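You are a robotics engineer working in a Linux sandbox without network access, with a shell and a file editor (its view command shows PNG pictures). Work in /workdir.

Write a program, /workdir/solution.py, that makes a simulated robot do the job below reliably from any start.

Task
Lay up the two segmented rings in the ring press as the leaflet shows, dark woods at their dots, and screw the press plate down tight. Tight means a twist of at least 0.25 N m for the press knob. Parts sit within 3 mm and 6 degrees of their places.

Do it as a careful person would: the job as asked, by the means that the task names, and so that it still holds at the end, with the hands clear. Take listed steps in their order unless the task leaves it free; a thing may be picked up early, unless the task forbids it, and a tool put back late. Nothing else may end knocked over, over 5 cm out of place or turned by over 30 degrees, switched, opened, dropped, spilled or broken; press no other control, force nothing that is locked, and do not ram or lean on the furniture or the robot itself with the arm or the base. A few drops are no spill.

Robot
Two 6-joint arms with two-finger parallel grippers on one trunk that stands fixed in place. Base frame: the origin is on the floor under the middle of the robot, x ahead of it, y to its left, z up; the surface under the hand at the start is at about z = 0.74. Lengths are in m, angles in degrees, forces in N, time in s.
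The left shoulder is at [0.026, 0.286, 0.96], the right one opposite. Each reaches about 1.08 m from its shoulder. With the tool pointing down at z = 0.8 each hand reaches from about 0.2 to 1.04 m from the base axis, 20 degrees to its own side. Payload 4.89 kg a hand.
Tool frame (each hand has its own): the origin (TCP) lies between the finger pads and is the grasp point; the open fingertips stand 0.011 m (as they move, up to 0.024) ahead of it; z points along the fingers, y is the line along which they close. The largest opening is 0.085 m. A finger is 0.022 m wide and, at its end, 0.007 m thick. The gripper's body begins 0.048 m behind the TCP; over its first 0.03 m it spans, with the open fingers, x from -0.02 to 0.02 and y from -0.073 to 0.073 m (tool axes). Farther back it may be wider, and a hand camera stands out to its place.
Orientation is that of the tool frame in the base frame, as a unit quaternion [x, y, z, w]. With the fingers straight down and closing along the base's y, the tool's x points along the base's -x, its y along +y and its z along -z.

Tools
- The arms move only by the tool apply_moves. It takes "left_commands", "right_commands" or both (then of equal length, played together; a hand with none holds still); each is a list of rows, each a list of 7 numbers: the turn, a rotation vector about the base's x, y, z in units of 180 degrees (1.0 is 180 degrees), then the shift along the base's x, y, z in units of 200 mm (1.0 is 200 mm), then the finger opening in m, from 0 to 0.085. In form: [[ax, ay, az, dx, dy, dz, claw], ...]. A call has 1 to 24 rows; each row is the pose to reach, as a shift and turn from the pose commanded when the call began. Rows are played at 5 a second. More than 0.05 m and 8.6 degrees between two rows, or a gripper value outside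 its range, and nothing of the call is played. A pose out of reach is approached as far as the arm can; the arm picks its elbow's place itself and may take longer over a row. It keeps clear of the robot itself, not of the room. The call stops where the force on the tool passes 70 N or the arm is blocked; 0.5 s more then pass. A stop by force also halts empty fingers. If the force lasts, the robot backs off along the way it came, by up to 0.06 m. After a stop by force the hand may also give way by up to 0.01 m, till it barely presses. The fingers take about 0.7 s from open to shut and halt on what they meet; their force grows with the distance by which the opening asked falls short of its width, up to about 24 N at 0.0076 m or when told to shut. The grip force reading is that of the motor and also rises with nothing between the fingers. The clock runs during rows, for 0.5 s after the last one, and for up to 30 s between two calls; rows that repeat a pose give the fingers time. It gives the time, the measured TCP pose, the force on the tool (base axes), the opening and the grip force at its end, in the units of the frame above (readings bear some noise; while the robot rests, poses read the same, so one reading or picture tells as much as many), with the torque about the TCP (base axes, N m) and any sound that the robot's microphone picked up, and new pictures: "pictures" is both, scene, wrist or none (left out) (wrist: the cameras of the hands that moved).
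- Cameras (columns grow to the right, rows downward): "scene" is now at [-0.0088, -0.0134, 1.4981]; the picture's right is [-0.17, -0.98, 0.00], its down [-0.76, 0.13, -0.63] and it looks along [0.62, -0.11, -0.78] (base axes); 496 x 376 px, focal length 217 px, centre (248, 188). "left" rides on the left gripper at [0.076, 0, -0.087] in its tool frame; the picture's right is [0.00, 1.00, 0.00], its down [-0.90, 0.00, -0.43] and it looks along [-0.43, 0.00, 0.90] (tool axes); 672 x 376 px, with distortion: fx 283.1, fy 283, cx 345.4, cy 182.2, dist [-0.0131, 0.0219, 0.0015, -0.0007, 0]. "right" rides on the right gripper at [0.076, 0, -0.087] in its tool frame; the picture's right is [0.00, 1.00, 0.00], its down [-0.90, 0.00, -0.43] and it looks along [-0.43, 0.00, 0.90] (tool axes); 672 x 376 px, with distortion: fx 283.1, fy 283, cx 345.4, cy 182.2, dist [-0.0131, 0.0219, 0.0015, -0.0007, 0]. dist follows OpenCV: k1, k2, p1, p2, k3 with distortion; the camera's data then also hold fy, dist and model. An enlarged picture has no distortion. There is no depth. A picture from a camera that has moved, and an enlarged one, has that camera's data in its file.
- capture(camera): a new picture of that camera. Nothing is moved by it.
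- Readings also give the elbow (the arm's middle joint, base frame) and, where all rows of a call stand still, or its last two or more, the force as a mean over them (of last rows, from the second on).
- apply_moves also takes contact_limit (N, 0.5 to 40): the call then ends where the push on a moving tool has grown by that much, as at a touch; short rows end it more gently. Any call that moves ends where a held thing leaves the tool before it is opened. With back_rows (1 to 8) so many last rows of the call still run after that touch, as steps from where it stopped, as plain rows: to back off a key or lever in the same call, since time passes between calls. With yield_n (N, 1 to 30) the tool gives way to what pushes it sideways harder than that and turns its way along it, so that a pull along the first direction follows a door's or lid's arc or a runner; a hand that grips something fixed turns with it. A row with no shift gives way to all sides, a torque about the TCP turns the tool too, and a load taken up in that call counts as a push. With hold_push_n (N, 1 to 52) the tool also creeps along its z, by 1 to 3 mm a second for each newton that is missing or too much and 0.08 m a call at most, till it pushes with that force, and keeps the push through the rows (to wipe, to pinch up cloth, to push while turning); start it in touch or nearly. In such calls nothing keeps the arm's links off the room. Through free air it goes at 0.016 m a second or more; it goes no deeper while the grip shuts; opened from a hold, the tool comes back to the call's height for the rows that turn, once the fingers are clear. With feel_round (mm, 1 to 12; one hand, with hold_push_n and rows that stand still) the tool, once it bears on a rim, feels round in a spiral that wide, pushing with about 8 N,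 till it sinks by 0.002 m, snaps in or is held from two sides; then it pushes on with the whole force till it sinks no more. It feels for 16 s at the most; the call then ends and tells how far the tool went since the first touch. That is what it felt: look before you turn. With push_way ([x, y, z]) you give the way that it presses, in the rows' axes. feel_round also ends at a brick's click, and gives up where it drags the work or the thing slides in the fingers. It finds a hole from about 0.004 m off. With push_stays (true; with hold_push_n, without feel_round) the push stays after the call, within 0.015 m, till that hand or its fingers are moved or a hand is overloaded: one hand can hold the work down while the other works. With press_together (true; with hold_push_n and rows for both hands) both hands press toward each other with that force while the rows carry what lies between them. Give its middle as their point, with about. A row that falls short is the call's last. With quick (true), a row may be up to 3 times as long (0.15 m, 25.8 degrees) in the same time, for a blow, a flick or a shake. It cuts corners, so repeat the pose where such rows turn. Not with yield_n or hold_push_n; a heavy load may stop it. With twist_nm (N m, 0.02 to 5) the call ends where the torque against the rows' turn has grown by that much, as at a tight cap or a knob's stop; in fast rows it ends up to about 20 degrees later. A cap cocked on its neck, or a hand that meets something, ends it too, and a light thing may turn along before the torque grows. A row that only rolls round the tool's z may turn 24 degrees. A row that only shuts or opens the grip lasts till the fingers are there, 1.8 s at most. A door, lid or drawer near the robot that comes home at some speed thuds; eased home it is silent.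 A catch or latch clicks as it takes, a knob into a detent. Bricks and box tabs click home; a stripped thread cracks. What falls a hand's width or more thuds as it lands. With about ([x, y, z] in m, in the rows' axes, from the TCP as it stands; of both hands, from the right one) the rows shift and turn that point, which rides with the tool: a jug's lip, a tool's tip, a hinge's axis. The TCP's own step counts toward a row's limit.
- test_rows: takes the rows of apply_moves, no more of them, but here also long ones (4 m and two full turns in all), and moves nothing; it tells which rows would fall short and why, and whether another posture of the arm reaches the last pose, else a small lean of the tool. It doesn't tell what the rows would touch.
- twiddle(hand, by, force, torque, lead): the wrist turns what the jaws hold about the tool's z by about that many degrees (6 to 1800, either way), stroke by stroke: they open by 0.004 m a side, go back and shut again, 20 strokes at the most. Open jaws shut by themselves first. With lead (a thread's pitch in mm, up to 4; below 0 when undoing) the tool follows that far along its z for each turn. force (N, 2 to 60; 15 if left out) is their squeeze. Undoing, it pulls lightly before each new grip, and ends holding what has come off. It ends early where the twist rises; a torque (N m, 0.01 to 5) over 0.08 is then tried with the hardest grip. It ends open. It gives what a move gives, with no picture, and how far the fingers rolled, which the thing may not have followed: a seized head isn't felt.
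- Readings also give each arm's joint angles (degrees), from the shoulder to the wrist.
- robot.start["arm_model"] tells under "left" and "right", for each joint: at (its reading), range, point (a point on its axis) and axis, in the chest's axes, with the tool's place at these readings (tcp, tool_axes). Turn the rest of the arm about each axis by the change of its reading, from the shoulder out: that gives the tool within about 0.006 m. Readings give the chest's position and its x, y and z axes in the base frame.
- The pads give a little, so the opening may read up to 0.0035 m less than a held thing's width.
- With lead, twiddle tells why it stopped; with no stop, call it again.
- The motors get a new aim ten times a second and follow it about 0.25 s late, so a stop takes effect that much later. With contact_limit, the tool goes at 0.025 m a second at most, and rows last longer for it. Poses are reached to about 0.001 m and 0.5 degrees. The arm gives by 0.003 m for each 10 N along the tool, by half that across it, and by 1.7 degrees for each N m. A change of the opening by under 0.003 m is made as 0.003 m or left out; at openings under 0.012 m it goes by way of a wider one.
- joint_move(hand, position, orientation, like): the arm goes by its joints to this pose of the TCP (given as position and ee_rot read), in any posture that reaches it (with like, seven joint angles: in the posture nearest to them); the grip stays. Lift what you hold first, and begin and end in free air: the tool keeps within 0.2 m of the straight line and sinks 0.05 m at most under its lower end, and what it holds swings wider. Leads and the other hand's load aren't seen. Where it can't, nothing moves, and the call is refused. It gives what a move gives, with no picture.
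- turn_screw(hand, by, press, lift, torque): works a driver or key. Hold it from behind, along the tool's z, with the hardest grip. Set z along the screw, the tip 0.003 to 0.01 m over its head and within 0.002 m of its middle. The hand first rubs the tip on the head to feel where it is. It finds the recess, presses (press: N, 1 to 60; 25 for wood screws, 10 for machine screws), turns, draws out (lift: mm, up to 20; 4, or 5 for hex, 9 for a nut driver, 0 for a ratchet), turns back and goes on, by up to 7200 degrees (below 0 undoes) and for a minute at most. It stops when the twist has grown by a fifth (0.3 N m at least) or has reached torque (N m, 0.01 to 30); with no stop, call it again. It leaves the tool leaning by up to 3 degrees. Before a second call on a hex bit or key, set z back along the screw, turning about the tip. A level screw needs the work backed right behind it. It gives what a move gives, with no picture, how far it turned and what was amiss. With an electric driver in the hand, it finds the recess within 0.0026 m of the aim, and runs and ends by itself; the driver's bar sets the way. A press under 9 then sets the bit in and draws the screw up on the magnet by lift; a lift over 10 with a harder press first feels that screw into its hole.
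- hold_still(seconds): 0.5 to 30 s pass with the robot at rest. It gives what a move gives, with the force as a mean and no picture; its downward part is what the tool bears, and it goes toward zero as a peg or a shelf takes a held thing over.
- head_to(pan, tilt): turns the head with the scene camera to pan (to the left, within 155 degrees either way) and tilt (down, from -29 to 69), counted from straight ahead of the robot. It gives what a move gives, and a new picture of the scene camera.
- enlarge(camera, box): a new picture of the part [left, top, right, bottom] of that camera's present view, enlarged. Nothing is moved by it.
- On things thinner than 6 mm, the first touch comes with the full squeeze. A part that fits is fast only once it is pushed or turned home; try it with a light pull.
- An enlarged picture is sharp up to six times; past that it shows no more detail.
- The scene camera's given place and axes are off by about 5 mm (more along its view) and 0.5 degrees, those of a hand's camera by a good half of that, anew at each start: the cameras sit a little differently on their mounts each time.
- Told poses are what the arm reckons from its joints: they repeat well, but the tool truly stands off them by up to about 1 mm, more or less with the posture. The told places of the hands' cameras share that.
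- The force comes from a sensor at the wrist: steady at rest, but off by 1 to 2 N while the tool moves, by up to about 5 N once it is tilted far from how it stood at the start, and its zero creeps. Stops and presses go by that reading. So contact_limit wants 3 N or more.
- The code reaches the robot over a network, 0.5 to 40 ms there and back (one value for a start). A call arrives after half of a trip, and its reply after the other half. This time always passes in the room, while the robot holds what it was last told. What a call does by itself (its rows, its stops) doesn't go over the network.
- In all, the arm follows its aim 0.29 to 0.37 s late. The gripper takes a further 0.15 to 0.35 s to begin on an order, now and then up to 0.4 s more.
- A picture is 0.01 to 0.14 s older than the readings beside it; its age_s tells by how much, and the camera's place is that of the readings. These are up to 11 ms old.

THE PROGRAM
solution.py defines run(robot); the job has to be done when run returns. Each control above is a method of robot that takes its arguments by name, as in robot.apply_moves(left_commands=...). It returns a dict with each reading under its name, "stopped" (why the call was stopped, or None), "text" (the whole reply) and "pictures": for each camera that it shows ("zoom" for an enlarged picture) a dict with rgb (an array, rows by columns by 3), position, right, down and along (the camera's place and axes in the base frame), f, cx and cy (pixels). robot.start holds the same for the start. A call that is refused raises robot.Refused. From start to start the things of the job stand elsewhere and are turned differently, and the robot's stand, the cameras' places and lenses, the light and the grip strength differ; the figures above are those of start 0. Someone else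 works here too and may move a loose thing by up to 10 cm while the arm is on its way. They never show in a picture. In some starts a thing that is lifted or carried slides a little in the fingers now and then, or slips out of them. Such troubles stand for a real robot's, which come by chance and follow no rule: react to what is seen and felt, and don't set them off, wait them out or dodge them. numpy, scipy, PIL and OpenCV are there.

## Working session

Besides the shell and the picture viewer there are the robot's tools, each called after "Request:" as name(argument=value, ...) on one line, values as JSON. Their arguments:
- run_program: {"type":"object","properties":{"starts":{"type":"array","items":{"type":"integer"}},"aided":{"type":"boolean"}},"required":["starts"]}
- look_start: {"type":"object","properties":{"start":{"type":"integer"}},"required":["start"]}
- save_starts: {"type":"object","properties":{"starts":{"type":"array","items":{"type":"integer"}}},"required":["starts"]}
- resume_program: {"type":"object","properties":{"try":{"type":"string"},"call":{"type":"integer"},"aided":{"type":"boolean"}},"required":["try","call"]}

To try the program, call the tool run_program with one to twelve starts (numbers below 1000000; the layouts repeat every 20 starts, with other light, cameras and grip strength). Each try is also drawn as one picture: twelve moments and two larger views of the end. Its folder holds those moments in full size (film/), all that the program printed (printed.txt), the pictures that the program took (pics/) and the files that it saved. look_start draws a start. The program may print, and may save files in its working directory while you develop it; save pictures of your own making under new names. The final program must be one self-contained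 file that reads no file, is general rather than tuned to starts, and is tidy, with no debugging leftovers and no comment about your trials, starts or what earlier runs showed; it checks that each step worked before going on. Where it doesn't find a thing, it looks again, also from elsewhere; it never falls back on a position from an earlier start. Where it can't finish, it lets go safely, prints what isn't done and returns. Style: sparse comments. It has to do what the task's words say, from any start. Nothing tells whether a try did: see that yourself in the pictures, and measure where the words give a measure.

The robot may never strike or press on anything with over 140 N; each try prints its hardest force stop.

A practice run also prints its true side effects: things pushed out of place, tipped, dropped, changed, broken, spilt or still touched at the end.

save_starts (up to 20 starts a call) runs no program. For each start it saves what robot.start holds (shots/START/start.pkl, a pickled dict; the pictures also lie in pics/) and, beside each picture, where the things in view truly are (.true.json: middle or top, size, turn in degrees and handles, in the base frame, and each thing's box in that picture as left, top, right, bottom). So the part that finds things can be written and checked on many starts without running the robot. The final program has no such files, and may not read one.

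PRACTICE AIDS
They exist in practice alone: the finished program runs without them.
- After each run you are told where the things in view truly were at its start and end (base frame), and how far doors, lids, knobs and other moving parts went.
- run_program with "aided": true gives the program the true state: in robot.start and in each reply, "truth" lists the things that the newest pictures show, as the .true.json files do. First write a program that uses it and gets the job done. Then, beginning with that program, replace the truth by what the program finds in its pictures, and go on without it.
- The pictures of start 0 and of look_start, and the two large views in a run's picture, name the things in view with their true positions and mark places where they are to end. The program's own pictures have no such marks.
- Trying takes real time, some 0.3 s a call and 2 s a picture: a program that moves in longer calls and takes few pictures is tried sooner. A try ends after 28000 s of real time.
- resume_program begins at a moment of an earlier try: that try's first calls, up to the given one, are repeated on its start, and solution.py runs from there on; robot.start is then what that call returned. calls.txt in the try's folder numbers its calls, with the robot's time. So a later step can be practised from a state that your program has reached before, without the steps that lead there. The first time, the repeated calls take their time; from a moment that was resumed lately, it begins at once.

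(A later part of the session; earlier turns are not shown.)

```bash
cd /workdir && cat src/40_parts.py
```

```text
# ---------------------------------------------------------------- the parts

# Tones of lit, shaded and glossy faces, as Shot.tones counts them.
PALETTE = [
    ("table", 0, 0, 0.2), ("table", 0, 0, -0.2), ("table", 0.01, 0.01, -0.6), ("table", 0.02, 0.02, -1.1),
    ("walnut", 0.25, 0.21, -0.36), ("walnut", 0.19, 0.12, -0.86), ("walnut", 0.17, 0.13, -0.05),
    ("maple", 0.09, 0.22, 0.52), ("maple", 0.11, 0.21, -0.15),
    ("purpleheart", 0.50, -0.31, -0.22), ("purpleheart", 0.34, -0.21, -0.78), ("purpleheart", 0.28, -0.17, 0.0),
    ("cherry", 0.53, 0.40, -0.12), ("cherry", 0.46, 0.29, -0.63), ("cherry", 0.38, 0.27, 0.1),
    ("knob", 0.95, 0.11, -0.45), ("knob", 0.62, 0.06, -0.4),
    ("washer", 0.03, 0.07, 0.55),
    ("plate", 0.17, 0.34, 0.1), ("plate", 0.18, 0.32, -0.4),
]
KINDS = list(dict.fromkeys(entry[0] for entry in PALETTE))
LOOKALIKE = {"maple": "plate", "plate": "maple", "washer": "maple"}
REVERSIBLE = (*LAYUP, "washer")
LIKELY, SURE, BEYOND_DOUBT = 0.6, 0.67, 0.78
FIT_M, FIT_DEGREES, UPSIDE_DOWN = 0.0025, 5.0, 165


def name_pixels(tones):
    """The index in KINDS of what each pixel looks most like."""
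    tones = cv2.GaussianBlur(tones, (0, 0), 0.8)
    distances = [(((tones - np.float32(entry[1:])) / np.float32([0.06, 0.06, 0.25])) ** 2).sum(2)
                 for entry in PALETTE]
    return np.array([KINDS.index(entry[0]) for entry in PALETTE], np.uint8)[np.argmin(distances, 0)]


def trapezoid(wood):
    """A segment's outline; its x points to the long side."""
    long, half = SEG_LENGTH[wood] / 2, SEG_W / 2
    short = long - SEG_W * np.tan(np.pi / 8)
    return np.array([[half, -long, 0], [half, long, 0], [-half, short, 0], [-half, -short, 0]])


def star_edges():
    a = np.arange(0, 2 * np.pi, np.pi / 24)[:, None] + [0, 0.01]
    r = KNOB_R + KNOB_LOBE * np.cos(6 * a)
    return np.dstack([r * np.cos(a), r * np.sin(a), 0 * a])


@dataclass(eq=False)
class Part:
    """A loose part; at is the middle of its underside."""
    kind: str
    at: np.ndarray
    axes: np.ndarray = field(default_factory=lambda: np.eye(3))
    score: float = 0.0

    @staticmethod
    def about(kind, middle, axes, score=0.0):
        """The part with this middle; a reversible one that is upside down counts as upright."""
        if axes[2, 2] < -0.5 and kind in REVERSIBLE:
            axes = axes * [1, -1, -1]
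        return Part(kind, middle - HEIGHT[kind] / 2 * axes[:, 2], axes, score)

    @property
    def yaw(self):
        return bearing(self.axes[:, 0])

    @property
    def tilt(self):
        return np.degrees(np.arccos(np.clip(self.axes[2, 2], -1, 1)))

    @property
    def askew(self):
        return self.tilt > FIT_DEGREES

    @property
    def top(self):
        return np.vstack(self.solids())[:, 2].max()

    @property
    def bottom(self):
        return np.vstack(self.solids())[:, 2].min()

    @property
    def middle(self):
        return self.to_base(HEIGHT[self.kind] / 2 * UP)

    def to_base(self, points):
        return points @ self.axes.T + self.at

    def moved(self, shift):
        return Part(self.kind, self.at + shift, self.axes, self.score)

    def within(self, hand):
        """The part as counted in the hand's frame."""
        return Part(self.kind, (self.at - hand.at) @ hand.axes, hand.axes.T @ self.axes, self.score)

    def held_by(self, hand):
        """A part that is counted in the hand's frame, in the base frame."""
        return Part(self.kind, hand.at + hand.axes @ self.at, hand.axes @ self.axes, self.score)

    def solids(self):
        if self.kind == "plate":
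            own = [prism(ring_of(PLATE_R, 24), 0, PLATE_H), prism(ring_of(HUB_R, 12), PLATE_H, HUB_TOP)]
        elif self.kind == "washer":
            own = [prism(ring_of(WASHER_R, 16), 0, WASHER_H)]
        elif self.kind == "knob":
            own = [prism(ring_of(KNOB_R + KNOB_LOBE / 2, 12), NECK_H, KNOB_H),
                   prism(ring_of(NECK_R, 12), 0, NECK_H)]
        else:
            own = [prism(trapezoid(self.kind), 0, SEG_H)]
        return [self.to_base(solid) for solid in own]

    @cached_property
    def obstacles(self):
        return [Solid(corners, 0.0) for corners in self.solids()]

    def edges(self, eye, top_only=False):
        """The part's edges that show from the eye, in its own frame."""
        eye = (eye - self.at) @ self.axes

        def near_side(edges):
            outward = np.cross(edges[:, 1] - edges[:, 0], UP)
            sight = eye - edges[:, 0]
            return edges[(outward * sight).sum(1) > 0.1 * np.linalg.norm(outward, axis=1) * np.linalg.norm(sight, axis=1)]

        def rims(outline, low, high):
            under, over = outline + low * UP, outline + high * UP
            return [under if eye[2] < low else near_side(under), over if eye[2] > high else near_side(over)]

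        if self.kind == "plate":
            return np.vstack(rims(circle_edges(0, PLATE_R, 60), 0, PLATE_H)
                             + [circle_edges(HUB_TOP * UP, HUB_R, 30), circle_edges(HUB_TOP * UP, BORE_R, 10)])
        if self.kind == "washer":
            return np.vstack(rims(circle_edges(0, WASHER_R, 36), 0.0008, WASHER_H - 0.0007)
                             + [circle_edges((WASHER_H - 0.0007) * (eye[2] > 0) * UP, BORE_R, 12)])
        if self.kind == "knob":
            return np.vstack(rims(star_edges(), NECK_H, KNOB_H) + [circle_edges(0, NECK_R, 16)] * bool(eye[2] < 0))
        corners = prism(trapezoid(self.kind), 0, SEG_H)
        faces = [(4, 5, 6, 7), (3, 2, 1, 0)] + [(i, (i + 1) % 4, (i + 1) % 4 + 4, i + 4) for i in range(4)]
        pairs = set()
        for face in faces[:1] if top_only else faces:
            a, b, c = corners[list(face[:3])]
            outward = np.cross(b - a, c - b)
            if top_only or outward @ (eye - a) > 0.06 * np.linalg.norm(outward) * np.linalg.norm(eye - a):
                pairs |= {tuple(sorted((face[i - 1], face[i]))) for i in range(4)}
        return np.vstack([line_edges(corners[i], corners[j], 4 if j - i == 4 else 10) for i, j in sorted(pairs)])

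    def shifted(self, x):
        """The part moved by x[:3] and turned about its middle by the rotation vector x[3:], in degrees."""
        turn = Rot.from_rotvec(x[3:], degrees=True).as_matrix()
        return Part.about(self.kind, self.middle + x[:3], turn @ self.axes, self.score)

    def fallen_from(self, before):
        """A reversible part on its side, with the face as its top that most likely was so before it fell."""
        flipped = self.axes * [1, -1, -1]
        if self.kind in REVERSIBLE and self.tilt > 60 and (before.axes * (flipped - self.axes)).sum() > 0:
            return Part.about(self.kind, self.middle, flipped, self.score)
        return self

    def fills(self, place):
        turn = wrap(self.yaw - place.yaw) if self.kind in LAYUP else 0
        return np.linalg.norm(self.middle - place.middle) < FIT_M and max(abs(turn), self.tilt) < FIT_DEGREES


def fit_part(views, guess, freedoms, reaches, top_only=False):
    """Fit a part to pictures, each with a mask of what hides it.

    Each row of freedoms is a likely change of its pose, as Part.shifted takes it.
    """
    def edges_for(shot):
        edges = part.edges(shot.at, top_only)
        return lambda v: guess.shifted(v @ freedoms).to_base(edges)

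    freedoms = np.array(freedoms, float)
    part, x = guess, np.zeros(len(freedoms))
    for stage in (reaches[:-2], reaches[-2:]):
        x, report = fit_edges([(shot, mask, edges_for(shot)) for shot, mask in views], x, np.ones(len(x)), stage)
        part = guess.shifted(x @ freedoms)
    seen, met = (np.concatenate(column) for column in zip(*report))
    part.score = met.sum() / max(seen.sum(), 0.5 * len(seen))
    return part


def settle(views, guess, doubt, tilt=0, top_only=False):
    """Refine the pose of a part that may be off by about doubt; with no tilt it stays on its level."""
    reach = max(3.0, doubt * views[0][0].pixels_per_metre(guess.at))
    reaches = (reach, 0.7 * reach, max(2.5, 0.4 * reach), 2, 2)
    freedoms = np.diag([doubt, doubt, doubt * bool(tilt), tilt, tilt, 8])
    return best_of(fit_part(views, guess.shifted(np.append([0, 0, 0], turn * guess.axes[:, 2])),
                            freedoms[freedoms.any(1)], reaches, top_only)
                   for turn in ((0, 20, -20) if guess.kind == "knob" else (0,)))


def best_of(parts):
    return max(parts, key=lambda part: part.score)


def outline_match(shot, names, kind, around, floor, ignore):
    """The pose near a point at which a part's silhouette best fills the pixels of its kind, and how well."""
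    cell = 0.003 if kind == "plate" else 0.001 if kind == "washer" else 0.0015
    half = 32 * cell
    top = floor + HEIGHT[kind]
    grid = table_grid(around, half + 20 * cell, half + 20 * cell, top, cell)
    uv = shot.project(grid)
    alike = shot.sample((names == KINDS.index(kind)).astype(np.float32), uv)
    votes = ((2 * alike - 1) * shot.sees(uv, ignore)).astype(np.float32)
    best = (-1.0, None)
    for yaw in range(0, 360, 10) if kind in LAYUP else [0]:
        part = Part(kind, np.append(around[:2], floor), rot_z(yaw))
        model = np.zeros((64, 64), np.uint8)
        for solid in part.solids():
            cast = shot.at + (solid - shot.at) * ((top - shot.at[2]) / (solid[:, 2:] - shot.at[2]))
            corners = ((cast[:, :2] - around[:2] + half) / cell)[:, ::-1]
            cv2.fillConvexPoly(model, cv2.convexHull(np.round(corners * 8).astype(np.int32)), 1, shift=3)
        halo = cv2.dilate(model, np.ones((7, 7), np.uint8)) - model
        if kind == "washer":
            radii = np.hypot(*(np.indices(model.shape) - 32)) * cell
            model = (radii > BORE_R + cell) & (radii < WASHER_R - cell)
        weights = (0.6 * model / model.sum() - 0.4 * halo / halo.sum()).astype(np.float32)
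        match = cv2.matchTemplate(votes, weights, cv2.TM_CCORR)
        i, j = np.unravel_index(match.argmax(), match.shape)
        if match[i, j] > best[0]:
            best = (match[i, j], Part(kind, np.append(grid[i + 32, j + 32, :2], floor), rot_z(yaw)))
    return best


def find_parts(shot, names, kind, floor, ignore):
    """All parts of a kind that lie flat on the level floor and show well enough in the picture."""
    mask = ((names == KINDS.index(kind)) & (shot.covered == 0) & (ignore == 0)).astype(np.uint8)
    mask = cv2.morphologyEx(mask, cv2.MORPH_OPEN, np.ones((3, 3), np.uint8))
    area = {"plate": 0.015, "washer": 0.00055, "knob": 0.0014}.get(kind, 0.0011)
    found = []
    for _ in range(12):
        count, blobs, stats, centres = cv2.connectedComponentsWithStats(mask)
        spots = [shot.on_level(centre, floor + HEIGHT[kind]) for centre in centres[1:]]
        sizes = [stats[i + 1, cv2.CC_STAT_AREA] / shot.pixels_per_metre(spot) ** 2 / area for i, spot in enumerate(spots)]
        fitting = [i for i, size in enumerate(sizes) if 0.3 < size < (7 if kind in LAYUP else 3)]
        if not fitting:
            break
        i = max(fitting, key=sizes.__getitem__)
        match, part = outline_match(shot, names, kind, spots[i], floor, ignore | shot.stencil(
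            [solid for other in found for solid in other.solids()]))
        if match > 0.55:
            part = settle([(shot, ignore)], part, 0.004)
        if match > 0.55 and part.score > 0.45:
            part.score = (part.score + match) / 2
            found.append(part)
            mask &= 1 - shot.stencil(part.solids(), 0.003)
        else:
            mask[blobs == i + 1] = 0
    return found


class Hull:
    """A part's convex hull about its middle, for rating many poses at once."""

    def __init__(self, kind):
        solids = Part.about(kind, np.zeros(3), np.eye(3)).solids()
        self.corners = np.vstack([solid[::len(solid) // 16 or 1] for solid in solids])
        self.size = np.linalg.norm(self.corners, axis=1).max()
        hull = ConvexHull(self.corners)
        self.planes = hull.equations
        self.sides = np.array([(i, j) for i, others in enumerate(hull.neighbors) for j in others
                               if i < j and self.planes[i, :3] @ self.planes[j, :3] < 0.999])
        self.edges = np.array([np.intersect1d(*hull.simplices[pair]) for pair in self.sides])
        self.sharp = self.planes[self.sides, :3].prod(1).sum(1) < 0.4

    def votes_within(self, running, uv, count=12):
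        """The sum of the votes within each silhouette, from their running sums along the picture's rows."""
        top, height = uv[..., 1].min(1), np.ptp(uv[..., 1], axis=1)
        rows = top[:, None] + height[:, None] * np.float32((np.arange(count) + 0.5) / count)
        a, b = uv[:, self.edges[:, 0], None], uv[:, self.edges[:, 1], None]
        share = (rows[:, None] - a[..., 1]) / (b[..., 1] - a[..., 1] + 1e-6)
        columns = np.where((share >= 0) & (share <= 1), a[..., 0] + share * (b[..., 0] - a[..., 0]), np.nan)
        left, right = (Shot.sample(running, np.dstack([end.reduce(columns, 1), rows])) for end in (np.fmin, np.fmax))
        return (right - left).mean(1) * height

    def edges_along(self, grain, uv, eyes):
        """For each pose, the length of its visible edges that runs with the picture's."""
        facing = (eyes @ self.planes[:, :3].T + self.planes[:, 3] > 0)[:, self.sides].sum(2)
        a, span = uv[:, self.edges[:, 0]], uv[:, self.edges[:, 1]] - uv[:, self.edges[:, 0]]
        met = np.mean([Shot.sample(grain, a + share * span) for share in (0.17, 0.5, 0.83)], 0)
        x, y = span[..., 0], span[..., 1]
        lengths = (met[..., 0] * (y * y - x * x) - met[..., 1] * 2 * x * y) / (np.hypot(x, y) + 1e-6)
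        return (lengths * ((facing == 1) | (facing == 2) & self.sharp)).sum(1)

    def search(self, shots, votes, grains, start, floor):
        """Middles and axes near the start that best match the pictures' votes and edges, by a random search."""
        pixels = [float(self.size * shot.pixels_per_metre(start)) for shot in shots]
        sums = [np.cumsum(cv2.GaussianBlur(vote, (0, 0), 1.5), 1) for vote in votes]

        # Half of the seekers start on a face. Each one keeps the best of its tries, and the poorer ones drop out.
        chance, seekers, tries = np.random.default_rng(0), 600, 10
        tilts = np.where(np.arange(seekers)[:, None] % 2, chance.normal(0, 2, (seekers, 3)),
                         chance.choice([0, 0, np.pi / 2, -np.pi / 2], (seekers, 1)) * [0, 1, 0])
        turns = (Rot.from_rotvec(chance.uniform(0, 2 * np.pi, (seekers, 1)) * UP) * Rot.from_rotvec(tilts)).as_matrix()
        middles = start + chance.normal(0, self.size / 5, (seekers, 3)) * [1, 1, 0]
        for spread in np.geomspace(1, 0.1, 16):
            count = tries * len(turns)
            noise = chance.normal(0, spread, (count, 6)) * (np.arange(count) % tries > 0)[:, None]
            turns = Rot.from_rotvec(0.2 * noise[:, 3:]).as_matrix() @ np.repeat(turns, tries, 0)
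            middles = np.repeat(middles, tries, 0) + self.size / 8 * noise[:, :3] * [1, 1, 2]
            points = self.corners @ turns.swapaxes(1, 2)
            middles[:, 2] = np.maximum(middles[:, 2], floor - points[..., 2].min(1))
            merits = 0
            for shot, running, grain, scale in zip(shots, sums, grains, pixels):
                uv, blur = np.float32(shot.project(points + middles[:, None])), 1 + spread * scale / 10
                eyes = np.einsum("ni,nij->nj", shot.at - middles, turns)
                edges = self.edges_along(cv2.GaussianBlur(grain, (0, 0), blur), uv, eyes)
                merits = merits + self.votes_within(running, uv) / scale ** 2 + 0.1 * blur * edges / scale
            best = np.arange(0, count, tries) + merits.reshape(-1, tries).argmax(1)
            best = best[np.argsort(-merits[best])[:int(0.85 * len(best))]]
            middles, turns = middles[best], turns[best]
        corners = self.corners @ turns.swapaxes(1, 2) + middles[:, None]
        unlike = []
        for i, own in enumerate(corners):
            if all(distance.cdist(own, corners[j]).min(1).max() > self.size / 6 for j in unlike):
                unlike.append(i)
        return [(middles[i], turns[i]) for i in unlike[:6]]
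```

```bash
cd /workdir && cat src/50_bench.py
```

```text
# ---------------------------------------------------------------- the bench

ROOMY = 0.010
WORK_RADIUS = 0.52
UPRIGHT_H, BOARD_H, BOARD_SLOPE = 0.095, 0.29, 2.1


class Solid:
    """A convex obstacle and the berth that it is to be given."""

    def __init__(self, corners, berth):
        self.corners = corners
        self.planes = np.unique(ConvexHull(corners).equations.round(6), axis=0) - [0, 0, 0, berth]
        self.low, self.high = corners.min(0) - ROOMY - berth, corners.max(0) + ROOMY + berth

    def gap(self, points):
        near = points[((points > self.low) & (points < self.high)).all(1)]
        return (near @ self.planes[:, :3].T + self.planes[:, 3]).max(1).min(initial=ROOMY)


def bare_pixels(shot, tones):
    """The wide, even, grey stretches of a picture."""
    tones = cv2.GaussianBlur(tones, (0, 0), 1.5)
    slope = np.hypot(*np.gradient(tones[..., 2]))
    even = (np.hypot(tones[..., 0], tones[..., 1]) < 0.07) & (slope < 0.025) & (shot.covered == 0)
    even = cv2.morphologyEx(even.astype(np.uint8), cv2.MORPH_OPEN, np.ones((5, 5), np.uint8))
    _, regions, stats, _ = cv2.connectedComponentsWithStats(even, connectivity=4)
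    return even * (stats[:, cv2.CC_STAT_AREA] > 0.045 * even.size)[regions]


class Bench:
    """What is known of the press, the parts and everything else on the table."""
    CELL = 0.005

    def __init__(self, press):
        self.press, self.centre, self.table = press, press[:3], press[2] - BASE_H
        square = box((-BASE_HALF, BASE_HALF), (-BASE_HALF, BASE_HALF), (-BASE_H, 0))
        inner, outer = octagon(FENCE_IN, press[3]), octagon(FENCE_OUT, press[3])
        self.base = Solid(square @ rot_z(press[3]).T + self.centre, 0.001)
        self.rod = Solid(prism(ring_of(ROD_R, 8), 0, ROD_H) + self.centre, 0.003)
        self.fence = [Solid(prism(np.vstack([inner[[i - 1, i]], outer[[i - 1, i]]]), 0, FENCE_H) + self.centre, 0.0)
                      for i in range(8)]
        self.places = [Part(wood, self.centre + radius * heading(angle) + ring * SEG_H * UP, rot_z(angle))
                       for wood, (ring, first, radius) in LAYUP.items()
                       for angle in press[3] + first + np.arange(0, 360, 90)]
        for kind, height in (("plate", 0), ("washer", HUB_TOP), ("knob", HUB_TOP + WASHER_H)):
            self.places.append(Part(kind, self.centre + (2 * SEG_H + height) * UP))
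        self.laid = {}
        self.loose = []
        self.grid = table_grid(self.centre, 0.55, 0.70, self.table, self.CELL)
        self.bare, self.strange, self.pale = (np.zeros(self.grid.shape[:2], bool) for _ in range(3))
        self.clutter = np.zeros(self.grid.shape[:2], np.float32)
        self.on_table = np.ones(self.grid.shape[:2], bool)

    def open_places(self):
        """The empty places of the first step that is not finished."""
        empty = [place for place in self.places if place not in self.laid]
        return [place for place in empty if place.kind == empty[0].kind]

    def parts(self):
        return self.loose + list(self.laid.values())

    def lacks(self, kind):
        return sum(part.kind == kind for part in self.parts()) < sum(place.kind == kind for place in self.places)

    def strays(self):
        """The loose parts that do not lie flat on the table, the highest first."""
        return sorted((part for part in self.loose if part.askew or part.at[2] > self.table + 0.002),
                      key=lambda part: -part.top)

    def forget(self, part):
        self.loose = [other for other in self.loose if other is not part]

    def cells(self, points):
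        index = np.round((points[..., :2] - self.grid[0, 0, :2]) / self.CELL).astype(int)
        return tuple(np.moveaxis(np.clip(index, 0, np.subtract(self.bare.shape, 1)), -1, 0))

    def room(self, points, but=None):
        """The least gap between the points and anything on the table, ROOMY at most."""
        heights = self.clutter[self.cells(points)]
        gap = (points[:, 2] - self.table - heights).min(initial=ROOMY)
        solids = [self.base, self.rod] + self.fence
        solids += [solid for part in self.parts() if part is not but for solid in part.obstacles]
        points = points[points[:, 2] < self.rod.high[2]]
        if len(points):
            low, high = points.min(0), points.max(0)
            lows, highs = np.array([(solid.low, solid.high) for solid in solids]).swapaxes(0, 1)
            for i in np.flatnonzero(((lows < high) & (highs > low)).all(1)):
                gap = min(gap, solids[i].gap(points))
        return gap

    def tones(self, shot):
        return shot.tones(self.grid[40:-40:3, 60:-60:3])

    def outline(self, shot, parts, margin):
        """The pixels that the press and these parts take up."""
        solids = [self.base.corners, self.rod.corners] + [solid for part in parts for solid in part.solids()]
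        return shot.stencil(solids, margin)

    def hiding(self, shots, z):
        """Each picture with the pixels of what reaches above the level z."""
        higher = [solid for solid in self.solids() if solid[:, 2].max() > z + 0.003]
        return [(shot, shot.stencil(higher, 0.001)) for shot in shots]

    def offset(self, shot, also=()):
        """How far the press seems to stand from its charted place in this picture."""
        solids = [self.rod.corners] + [solid for part in [*self.parts(), *also] for solid in part.solids()]
        press, score = fit_press(shot, self.press, [0.002, 0.002, 0.0007, 0.3], (5, 4, 3, 2, 2), shot.stencil(solids, 0.002))
        return (press - self.press)[:3] * (score > 0.5)

    def observe(self, shot):
        """Bring the list of loose parts up to date. Returns those that this picture shows well."""
        names = name_pixels(self.tones(shot))
        press = self.outline(shot, [*self.laid.values(), *self.strays()], 0.002)
        kinds = dict.fromkeys(place.kind for place in self.places if place not in self.laid)
        found = [part for kind in kinds for part in find_parts(shot, names, kind, self.table, press)
                 if self.could_lie(part.at)]
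        clear = [part for part in found if part.score > SURE]
        for old in list(self.loose):
            uv = shot.project(old.to_base(ring_of(0.009, 12) + HEIGHT[old.kind] * UP))
            vanished = shot.sees(uv, press).all() and (shot.sample(names, np.round(uv)) == 0).mean() > 0.8
            if vanished or any(flat_distance(old.at, part.at) < 0.022 for part in clear):
                self.loose.remove(old)
        self.loose += clear
        self.loose += [part for part in found if all(flat_distance(old.at, part.at) > 0.03 for old in self.loose)]
        return clear

    def solids(self):
        return [self.base.corners, self.rod.corners] + [solid for part in self.parts() for solid in part.solids()]

    def surface(self, points):
        """The points brought to the top of the table or of what is known to lie there."""
        tops = np.full(self.bare.shape, self.table, np.float32)
        for solid in sorted(self.solids(), key=lambda solid: solid[:, 2].max()):
            cv2.fillConvexPoly(tops, self.footprint(solid), solid[:, 2].max())
        return points * [1, 1, 0] + cv2.erode(tops, np.ones((3, 3)))[self.cells(points)][..., None] * UP

    def footprint(self, solid):
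        return cv2.convexHull(np.int32(self.cells(solid)[::-1]).T.copy())

    def locate(self, shots, kind, near):
        """The best fit of a part, in any attitude, round about a point."""
        hull = Hull(kind)
        votes, grains = zip(*(self.evidence(shot, kind) for shot in shots))
        floor = self.surface(table_grid(near, 0.14, 0.14, 0, 0.004))
        spots = np.vstack([floor + share * HEIGHT[kind] * UP for share in (0.5, 1, 2)])
        odds = self.could_lie(spots) - 2 * np.linalg.norm((spots - near)[..., :2], axis=2)
        for shot, vote in zip(shots, votes):
            pixels = hull.size * shot.pixels_per_metre(near)
            blobs = cv2.GaussianBlur(vote, (0, 0), pixels / 4) - 0.5 * cv2.blur(vote, (int(3 * pixels),) * 2)
            odds += shot.sample(blobs, shot.project(spots)) / len(shots)
        fits = []
        for _ in range(3):
            start = spots.reshape(-1, 3)[odds.argmax()]
            odds[np.linalg.norm(spots - start, axis=2) < 1.2 * hull.size] = -np.inf
            guesses = [Part.about(kind, *pose) for pose in hull.search(shots, votes, grains, start, self.table)]
            level = [Part(kind, self.surface(guesses[0].middle), rot_z(guesses[0].yaw))]
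            level += [level[0].shifted([0, 0, 0, 180, 0, 0])] if kind == "knob" else []
            for guess in guesses + level:
                part = settle(self.hiding(shots, guess.middle[2]), guess, 0.004, tilt=8 * (guess not in level))
                inside = np.concatenate([vote[shot.stencil(part.solids()) > 0] for shot, vote in zip(shots, votes)])
                colour = inside.clip(0).sum() / max(np.abs(inside).sum(), 0.3 * len(inside), 1)
                gap = self.room(edge_points(part.solids(), 0.005))
                part.score = (3 * part.score + colour) / 4 - 25 * max(0, abs(gap) - 0.003) - 0.03 * part.askew
                fits.append(part)
            if best_of(fits).score > BEYOND_DOUBT:
                break
        return self.at_rest(best_of(fits))

    def evidence(self, shot, kind):
        """For each pixel, a vote from -1 to 1 for a part of this kind that is not known yet, and its grain."""
        names = name_pixels(self.tones(shot))
        own, known = names == KINDS.index(kind), shot.stencil(self.solids()[1:], 0.001)
        similar = (names == KINDS.index(LOOKALIKE.get(kind, kind))) & (shot.stencil(self.solids(), 0.002) == 0)
        votes = 2 * np.max([own, 0.8 * similar, 0.4 * known], 0) - 1
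        twins = [solid for part in self.parts() if part.kind == kind for solid in part.solids()]
        votes[shot.stencil(twins + [self.rod.corners], 0.002) > 0] = -0.05
        if kind in ("maple", "plate"):
            votes[shot.stencil([self.base.corners], 0.002) > 0] *= 0.4
        open_view = np.pad(shot.covered[1:-1, 1:-1] == 0, 1)
        return np.float32(votes * open_view), shot.grain() * np.float32(open_view * (1 - 0.6 * known))[..., None]

    def at_rest(self, part):
        """The part levelled if it nearly is and put on the table if it nearly is; a tilted round one gets its y level."""
        if not part.askew:
            part = Part.about(part.kind, part.middle, rot_z(part.yaw), part.score)
        elif part.kind not in LAYUP and part.tilt < UPSIDE_DOWN:
            part = Part(part.kind, part.at, rot_z(bearing(part.axes[:, 2])) @ rot_y(part.tilt), part.score)
        return part.moved((self.table - part.bottom) * UP) if part.bottom < self.table + 0.003 else part

    def enter(self, part):
        """Count a part as laid if it fills an empty place, and else as loose."""
        for place in self.places:
            if place.kind == part.kind != "knob" and place not in self.laid and part.fills(place):
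                self.laid[place] = part
                return
        self.loose.append(part)

    def could_lie(self, points):
        cells, near = self.cells(points), np.linalg.norm((points - self.centre)[..., :2], axis=-1) < WORK_RADIUS
        return near & self.on_table[cells] & (self.clutter[cells] == 0)

    def chart(self, shots):
        """Map what else stands on the table: pale boards that lean back, and upright things."""
        for shot in shots:
            tones, uv = self.tones(shot), shot.project(self.grid)
            known = self.outline(shot, [part for part in self.parts() if part.score > SURE], 0.008)
            self.bare |= shot.sees(uv) & (shot.sample(bare_pixels(shot, tones), uv) > 0)
            seen, tone = shot.sees(uv, known), shot.sample(tones, uv)
            self.strange |= seen & (np.linalg.norm(tone * [1, 1, 0.2], axis=2) > 0.07)
            self.pale |= seen & (np.linalg.norm(tone[..., :2], axis=2) < 0.2) & (tone[..., 2] > -0.3)
        self.on_table = np.maximum.accumulate(self.bare, 0) & (self.bare.sum(0) * self.CELL > 0.15)
        footprints = np.zeros(self.bare.shape, np.uint8)
        for corners in [self.base.corners] + [solid for part in self.loose if part.score > SURE for solid in part.solids()]:
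            cv2.fillConvexPoly(footprints, self.footprint(corners), 1)
        other = self.strange & ~self.bare & self.on_table & (cv2.dilate(footprints, np.ones((5, 5))) == 0)
        other = cv2.morphologyEx(other.astype(np.uint8), cv2.MORPH_OPEN, np.ones((5, 5), np.uint8))
        _, blobs, stats, _ = cv2.connectedComponentsWithStats(other)
        other = other * (stats[:, cv2.CC_STAT_AREA] * self.CELL ** 2 > 0.004)[blobs] > 0
        board = cv2.blur(np.float32(other & self.pale), (19, 19)) > 0.35 * cv2.blur(np.float32(other), (19, 19))
        heights = np.zeros_like(self.clutter)
        for i in range(1, len(heights)):
            before = heights[i - 1]
            rising = np.where(board[i], np.minimum(before + BOARD_SLOPE * self.CELL, BOARD_H), np.maximum(before, UPRIGHT_H))
            heights[i] = np.where(other[i], rising, before * ~self.bare[i] * (before > UPRIGHT_H + 0.005))
        self.clutter = cv2.dilate(heights, np.ones((3, 3)))
        self.loose = [part for part in self.loose if self.could_lie(part.at)]

    def free_spots(self, part):
        """Spots in front of the press with room all round for the part, the nearest first."""
        edge_distance = cv2.distanceTransform(np.uint8(self.on_table & (self.clutter == 0)), cv2.DIST_L2, 3) * self.CELL
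        spots = self.grid[::4, ::4][edge_distance[::4, ::4] > 0.10]
        offset = spots - self.centre
        spots = spots[(np.abs(offset[:, :2]).max(1) > BASE_HALF + 0.08) & (offset[:, 0] < 0) & (spots[:, 0] > 0.40)]
        for other in self.loose:
            berth = 0.125 if "plate" in (part.kind, other.kind) else 0.085
            spots = spots[np.linalg.norm((spots - other.at)[:, :2], axis=1) > berth * (other is not part)]
        return sorted(spots, key=lambda spot: flat_distance(spot, part.at) + 2 * abs(spot[1]))
```

```bash
cd /workdir && cat src/60_plan.py
```

```text
# ---------------------------------------------------------------- planning

LOOK_RISE = 0.032
OVER_FENCE = FENCE_H + 0.0015
SLIDE_IN = 0.006
LET_GO = 0.006
WIND_BACK = 140
PAST_TIPPING, KNOB_ON_RIM = 38, 98


@dataclass
class Grasp:
    """A way to hold a part: width is what lies between the pads, part is how it lies once they are shut."""
    pose: Pose
    width: float
    part: Part
    cost: float = 0.0


@dataclass
class Plan:
    arm: Arm
    part: Part
    grasp: Grasp
    opening: float
    target: Part
    cost: float


def grasps(part):
    def grasp(width, turn, lean, low, cost, ahead=0.0, offset=(0, 0, 0)):
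        yaw = part.yaw + turn
        tips = part.to_base(np.array(offset)) + ahead * heading(yaw)
        tips[2] = part.at[2] + low + 0.011 * np.sin(np.radians(abs(lean)))
        return Grasp(pose_with(tip_reach(width) * UP, tips, yaw, lean), width, part, cost)

    if part.askew:
        return rough_grasps(part)
    if part.kind not in LAYUP:
        width, low, step = {"plate": (2 * HUB_R, PLATE_H + 0.002, 30), "washer": (2 * WASHER_R, 0.0018, 30),
                            "knob": (KNOB_ACROSS, 0.007, 60)}[part.kind]
        return [grasp(width, turn, lean, low, abs(lean) / 6)
                for turn in range(0, 360, step) for lean in (0, -10, 10, -20, 20)]
    across = [grasp(SEG_W, turn, lean, 0.0085, cost + extra, ahead)
              for turn in (90, -90)
              for lean, cost in ((30, 0), (37, 0.2), (44, 1.5), (20, 1.5), (0, 4))
              for ahead, extra in ((-0.004, 0), (-0.001, 0.2), (-0.008, 2), (0.005, 2))]
    by_the_ends = [grasp(SEG_LENGTH[part.kind], turn, lean, 0.004, 8 + lean / 25, offset=(0.009, 0, 0))
                   for turn in (0, 180) for lean in (0, 25)]
    return across + by_the_ends


def rough_grasps(part):
    """Ways to hold a part that does not lie flat, well enough to move it."""
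    handle = part.solids()[part.kind == "plate"]
    spins = (0, 60, 120) if part.tilt > UPSIDE_DOWN else (0,)
    sides = {"plate": [1], "knob": [1], "washer": [2, 1]}.get(part.kind, [0, 2])
    found = []
    for spin, side, turn in itertools.product(spins, sides, (90, -90)):
        spun = Part(part.kind, part.at, part.axes @ rot_z(spin))
        normal = spun.axes[:, side]
        if abs(normal[2]) > 0.77:
            continue
        yaw, width = bearing(normal) + turn, np.ptp(handle @ heading(bearing(normal)))
        squared = spun.shifted(np.append([0, 0, 0], np.degrees(np.arcsin(normal[2])) * heading(bearing(normal) + 90)))
        for lean, deep, ahead in itertools.product((0, 20, -20, 42, -35, 55, 70), (0.006, 0.001, -0.005), (0, 0.007, -0.007)):
            tips = handle.mean(0) + ahead * heading(yaw) + deep * Pose(UP, yaw, lean).axes[:, 2]
            rise = max(0, part.bottom + 0.0018 + 0.011 * np.sin(np.radians(abs(lean))) - tips[2])
            cost = abs(lean) / 30 + 300 * (0.006 - deep + rise) + 200 * abs(ahead) + 4 * abs(normal[2])
            found.append(Grasp(pose_with(tip_reach(width) * UP, tips + rise * UP, yaw, lean), width, squared, cost))
    return found


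def carried(pose, part, target):
    """Where a hand that holds the part at this pose has to go to set it on the target."""
    angles = angles_of(target.axes @ part.axes.T @ pose.axes, pose.yaw)
    return pose_with((part.middle - pose.at) @ pose.axes, target.middle, *angles)


def way_in(place):
    """Shifts from a segment's seat on the way there: walnut from within the fence, light woods as wedges."""
    outward = place.axes[:, 0] * {"walnut": -0.0015, "purpleheart": 0.0}.get(place.kind, SLIDE_IN)
    low = (OVER_FENCE if place.kind == "maple" else 0.003) * UP
    return [outward + LOOK_RISE * UP, outward + low, low]


class Planner:
    def __init__(self, bench, arms):
        self.bench, self.arms = bench, arms
        self.tried = []

    def ease(self, arm, poses, opening, part, ample):
        """The cost of these poses for their want of reach and room; infinite if they cannot be taken."""
        slack = min(arm.slack(pose) for pose in poses)
        if slack < 0:
            return np.inf
        room = min(self.bench.room(arm.body(pose, opening), but=part) for pose in poses)
        return np.inf if room < 0.0003 else 4 * max(0, 1 - slack / 0.04) ** 2 + 3 * max(0, 1 - room / ample)

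    def taking(self, arm, part, grasp):
        """The cost of a grasp and the opening to come down with."""
        pose = arm.unwound(grasp.pose)
        poses = [pose, pose.moved(0.012 * UP), pose.moved(LOOK_RISE * UP)]
        best = (np.inf, None)
        for spare, cost in ((0.014, 0), (0.010, 0.7), (0.006, 2)):
            if cost < best[0]:
                cost += self.ease(arm, poses, grasp.width + spare, part, 0.004)
                best = min(best, (cost, grasp.width + spare), key=lambda pair: pair[0])
        repeats = sum(arm is other and flat_distance(part.at, at) < 0.01 and abs(wrap(pose.yaw - yaw)) < 25
                      for other, at, yaw in self.tried)
        return best[0] + grasp.cost + 5 * repeats, best[1]

    def setting(self, arm, part, grasp, target):
        """The cost of setting the part on the target with this grasp."""
        seat = arm.unwound(carried(grasp.pose, grasp.part, target))
        upright = part.kind != "knob" or target.at[2] < self.bench.centre[2] or abs(seat.lean) < 4
        if abs(seat.roll) > 55 or not -45 < seat.lean < 75 or not upright:
            return np.inf
        return (self.ease(arm, [seat], grasp.width, part, 0.001) / 2 + abs(seat.roll) / 20
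                + self.ease(arm, [seat, seat.backed(0.05)], grasp.width + LET_GO, part, 0.002) / 2)

    def options(self, part, targets, busy):
        """For each target, the best plan that takes the part there, or None."""
        best = [None] * len(targets)
        for grasp, arm in itertools.product(sorted(grasps(part), key=lambda grasp: grasp.cost), self.arms):
            if all(plan and plan.cost < grasp.cost + 1.5 for plan in best):
                break
            cost, opening = self.taking(arm, part, grasp)
            cost += (arm is not busy) * 0.8 + 6 * max(0, -arm.sign * part.at[1])
            for i, target in enumerate(targets):
                if cost < (best[i].cost if best[i] else np.inf):
                    if part.kind not in LAYUP and target in self.bench.places:
                        target = self.facing(arm, part, grasp, target)
                    total = cost + self.setting(arm, part, grasp, target)
                    if total < (best[i].cost if best[i] else np.inf):
                        taken = Grasp(arm.unwound(grasp.pose), grasp.width, grasp.part)
                        best[i] = Plan(arm, part, taken, opening, target, total)
        return best

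    @staticmethod
    def facing(arm, part, grasp, target):
        """A round part's target, turned to suit the wrist, which is wound back for the knob."""
        yaw = arm.wrist(Pose(target.at))[3] + WIND_BACK * (part.kind == "knob")
        return Part(part.kind, target.at, rot_z(part.yaw + yaw - grasp.pose.yaw))

    def direct(self, parts, places, busy):
        """The best plan that fills one of the places and leaves good plans for the others."""
        plans = [self.options(part, places, busy) for part in parts]
        costs = np.array([[plan.cost if plan else 100.0 for plan in row] for row in plans])
        chosen = [plans[i][j] for i, j in zip(*linear_sum_assignment(costs)) if plans[i][j]]
        return min(chosen, key=lambda plan: plan.cost, default=None)

    def relay(self, parts, busy):
        """A plan that moves one of the parts, or else a neighbour in its way, to a free spot."""
        neighbours = [other for other in self.bench.loose if other not in parts
                      and any(flat_distance(other.at, part.at) < 0.075 for part in parts)]
        for part in parts + neighbours:
            for targets in self.asides(part):
                plans = [plan for plan in self.options(part, targets, busy) if plan]
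                if plans:
                    return min(plans, key=lambda plan: plan.cost)
        return None

    def asides(self, part):
        """Groups of poses in which to set the part aside: flat, or else tipped so far that it falls the right way."""
        tips = [0]
        if part.askew:
            tips += [PAST_TIPPING, 180 - PAST_TIPPING] if part.kind in REVERSIBLE else [KNOB_ON_RIM] * (part.kind == "knob")
        for tip in tips:
            for spot in self.bench.free_spots(part)[:40:10]:
                turned = [Part(part.kind, spot, rot_z(yaw) @ rot_y(lean))
                          for yaw in (45, 135, 225, 315) for lean in {tip, -tip}]
                yield [one.moved(spot - [*one.middle[:2], one.bottom]) for one in turned]

    def route(self, arm, start, goal, opening, held):
        """Poses that lead to the goal clear of everything, low and round the press where that can be."""
        load = np.empty((0, 3)) if held is None else edge_points(held.solids(), 0.01)

        def room(pose):
            return self.bench.room(np.vstack([arm.body(pose, opening), pose.at + load @ pose.axes.T]))

        needed = min(0.007, room(start), room(goal)) - 0.001
        slack = min(0.0, arm.slack(start), arm.slack(goal)) - 0.001
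        for _, way in sorted(self.ways(arm, start, goal, held is not None), key=lambda pair: pair[0]):
            path = [pose for a, b in zip([start] + way, way) for pose in a.steps_to(b, 0.015)]
            if all(arm.slack(pose) > slack for pose in path) and all(room(pose) > needed for pose in path):
                return way
        raise Setback("there is no clear way")

    def ways(self, arm, start, goal, laden):
        """Ways to the goal with their costs: at several heights, by several detours, turning early or late."""
        centre = self.bench.centre
        detours = [[], [np.array([0.5, (start.at[1] + goal.at[1]) / 2])]]
        detours += [[centre + 0.17 * heading(bearing(goal.at - centre) + sense * 45 * k) for k in range(count, -1, -1)]
                    for count in range(5) for sense in (1, -1)[:1 + bool(count)]]
        lowest = min(start.at[2], goal.at[2])
        levels = [lowest] + [z for z in self.bench.table + np.array([0.10, 0.15, 0.20, 0.33]) if z > lowest]
        for z, detour in itertools.product(levels, detours):
            first, last = (pose.level(z) if z > pose.at[2] and arm.slack(pose.level(z)) > 0 else pose
                           for pose in (start, goal))
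            points = np.array([first.at] + [np.append(point[:2], z) for point in detour] + [last.at])
            lengths = np.cumsum(np.linalg.norm(np.diff(points, axis=0, prepend=points[:1]), axis=1))
            samples = np.vstack([np.linspace(a, b, 1 + int(np.linalg.norm(a - b) / 0.01))
                                 for a, b in zip(points, points[1:])])
            over_press = 0.01 * (np.linalg.norm((samples - centre)[:, :2], axis=1) < 0.12).sum()
            cost = lengths[-1] + (z - lowest) * (10 if laden else 1) + 4 * over_press * laden
            evenly = [Pose(point, *start.toward(goal, share).angles)
                      for point, share in zip(points, lengths / max(lengths[-1], 1e-9))]
            yield cost, evenly + [last, goal]
            yield cost + 0.5, [first] + [Pose(pose.at, pose.yaw) for pose in evenly] + [last, goal]
            for k in range(len(points)):
                yield cost + 0.3, ([Pose(point, *start.angles) for point in points[:k + 1]]
                                   + [Pose(point, *goal.angles) for point in points[k:]] + [goal])
```

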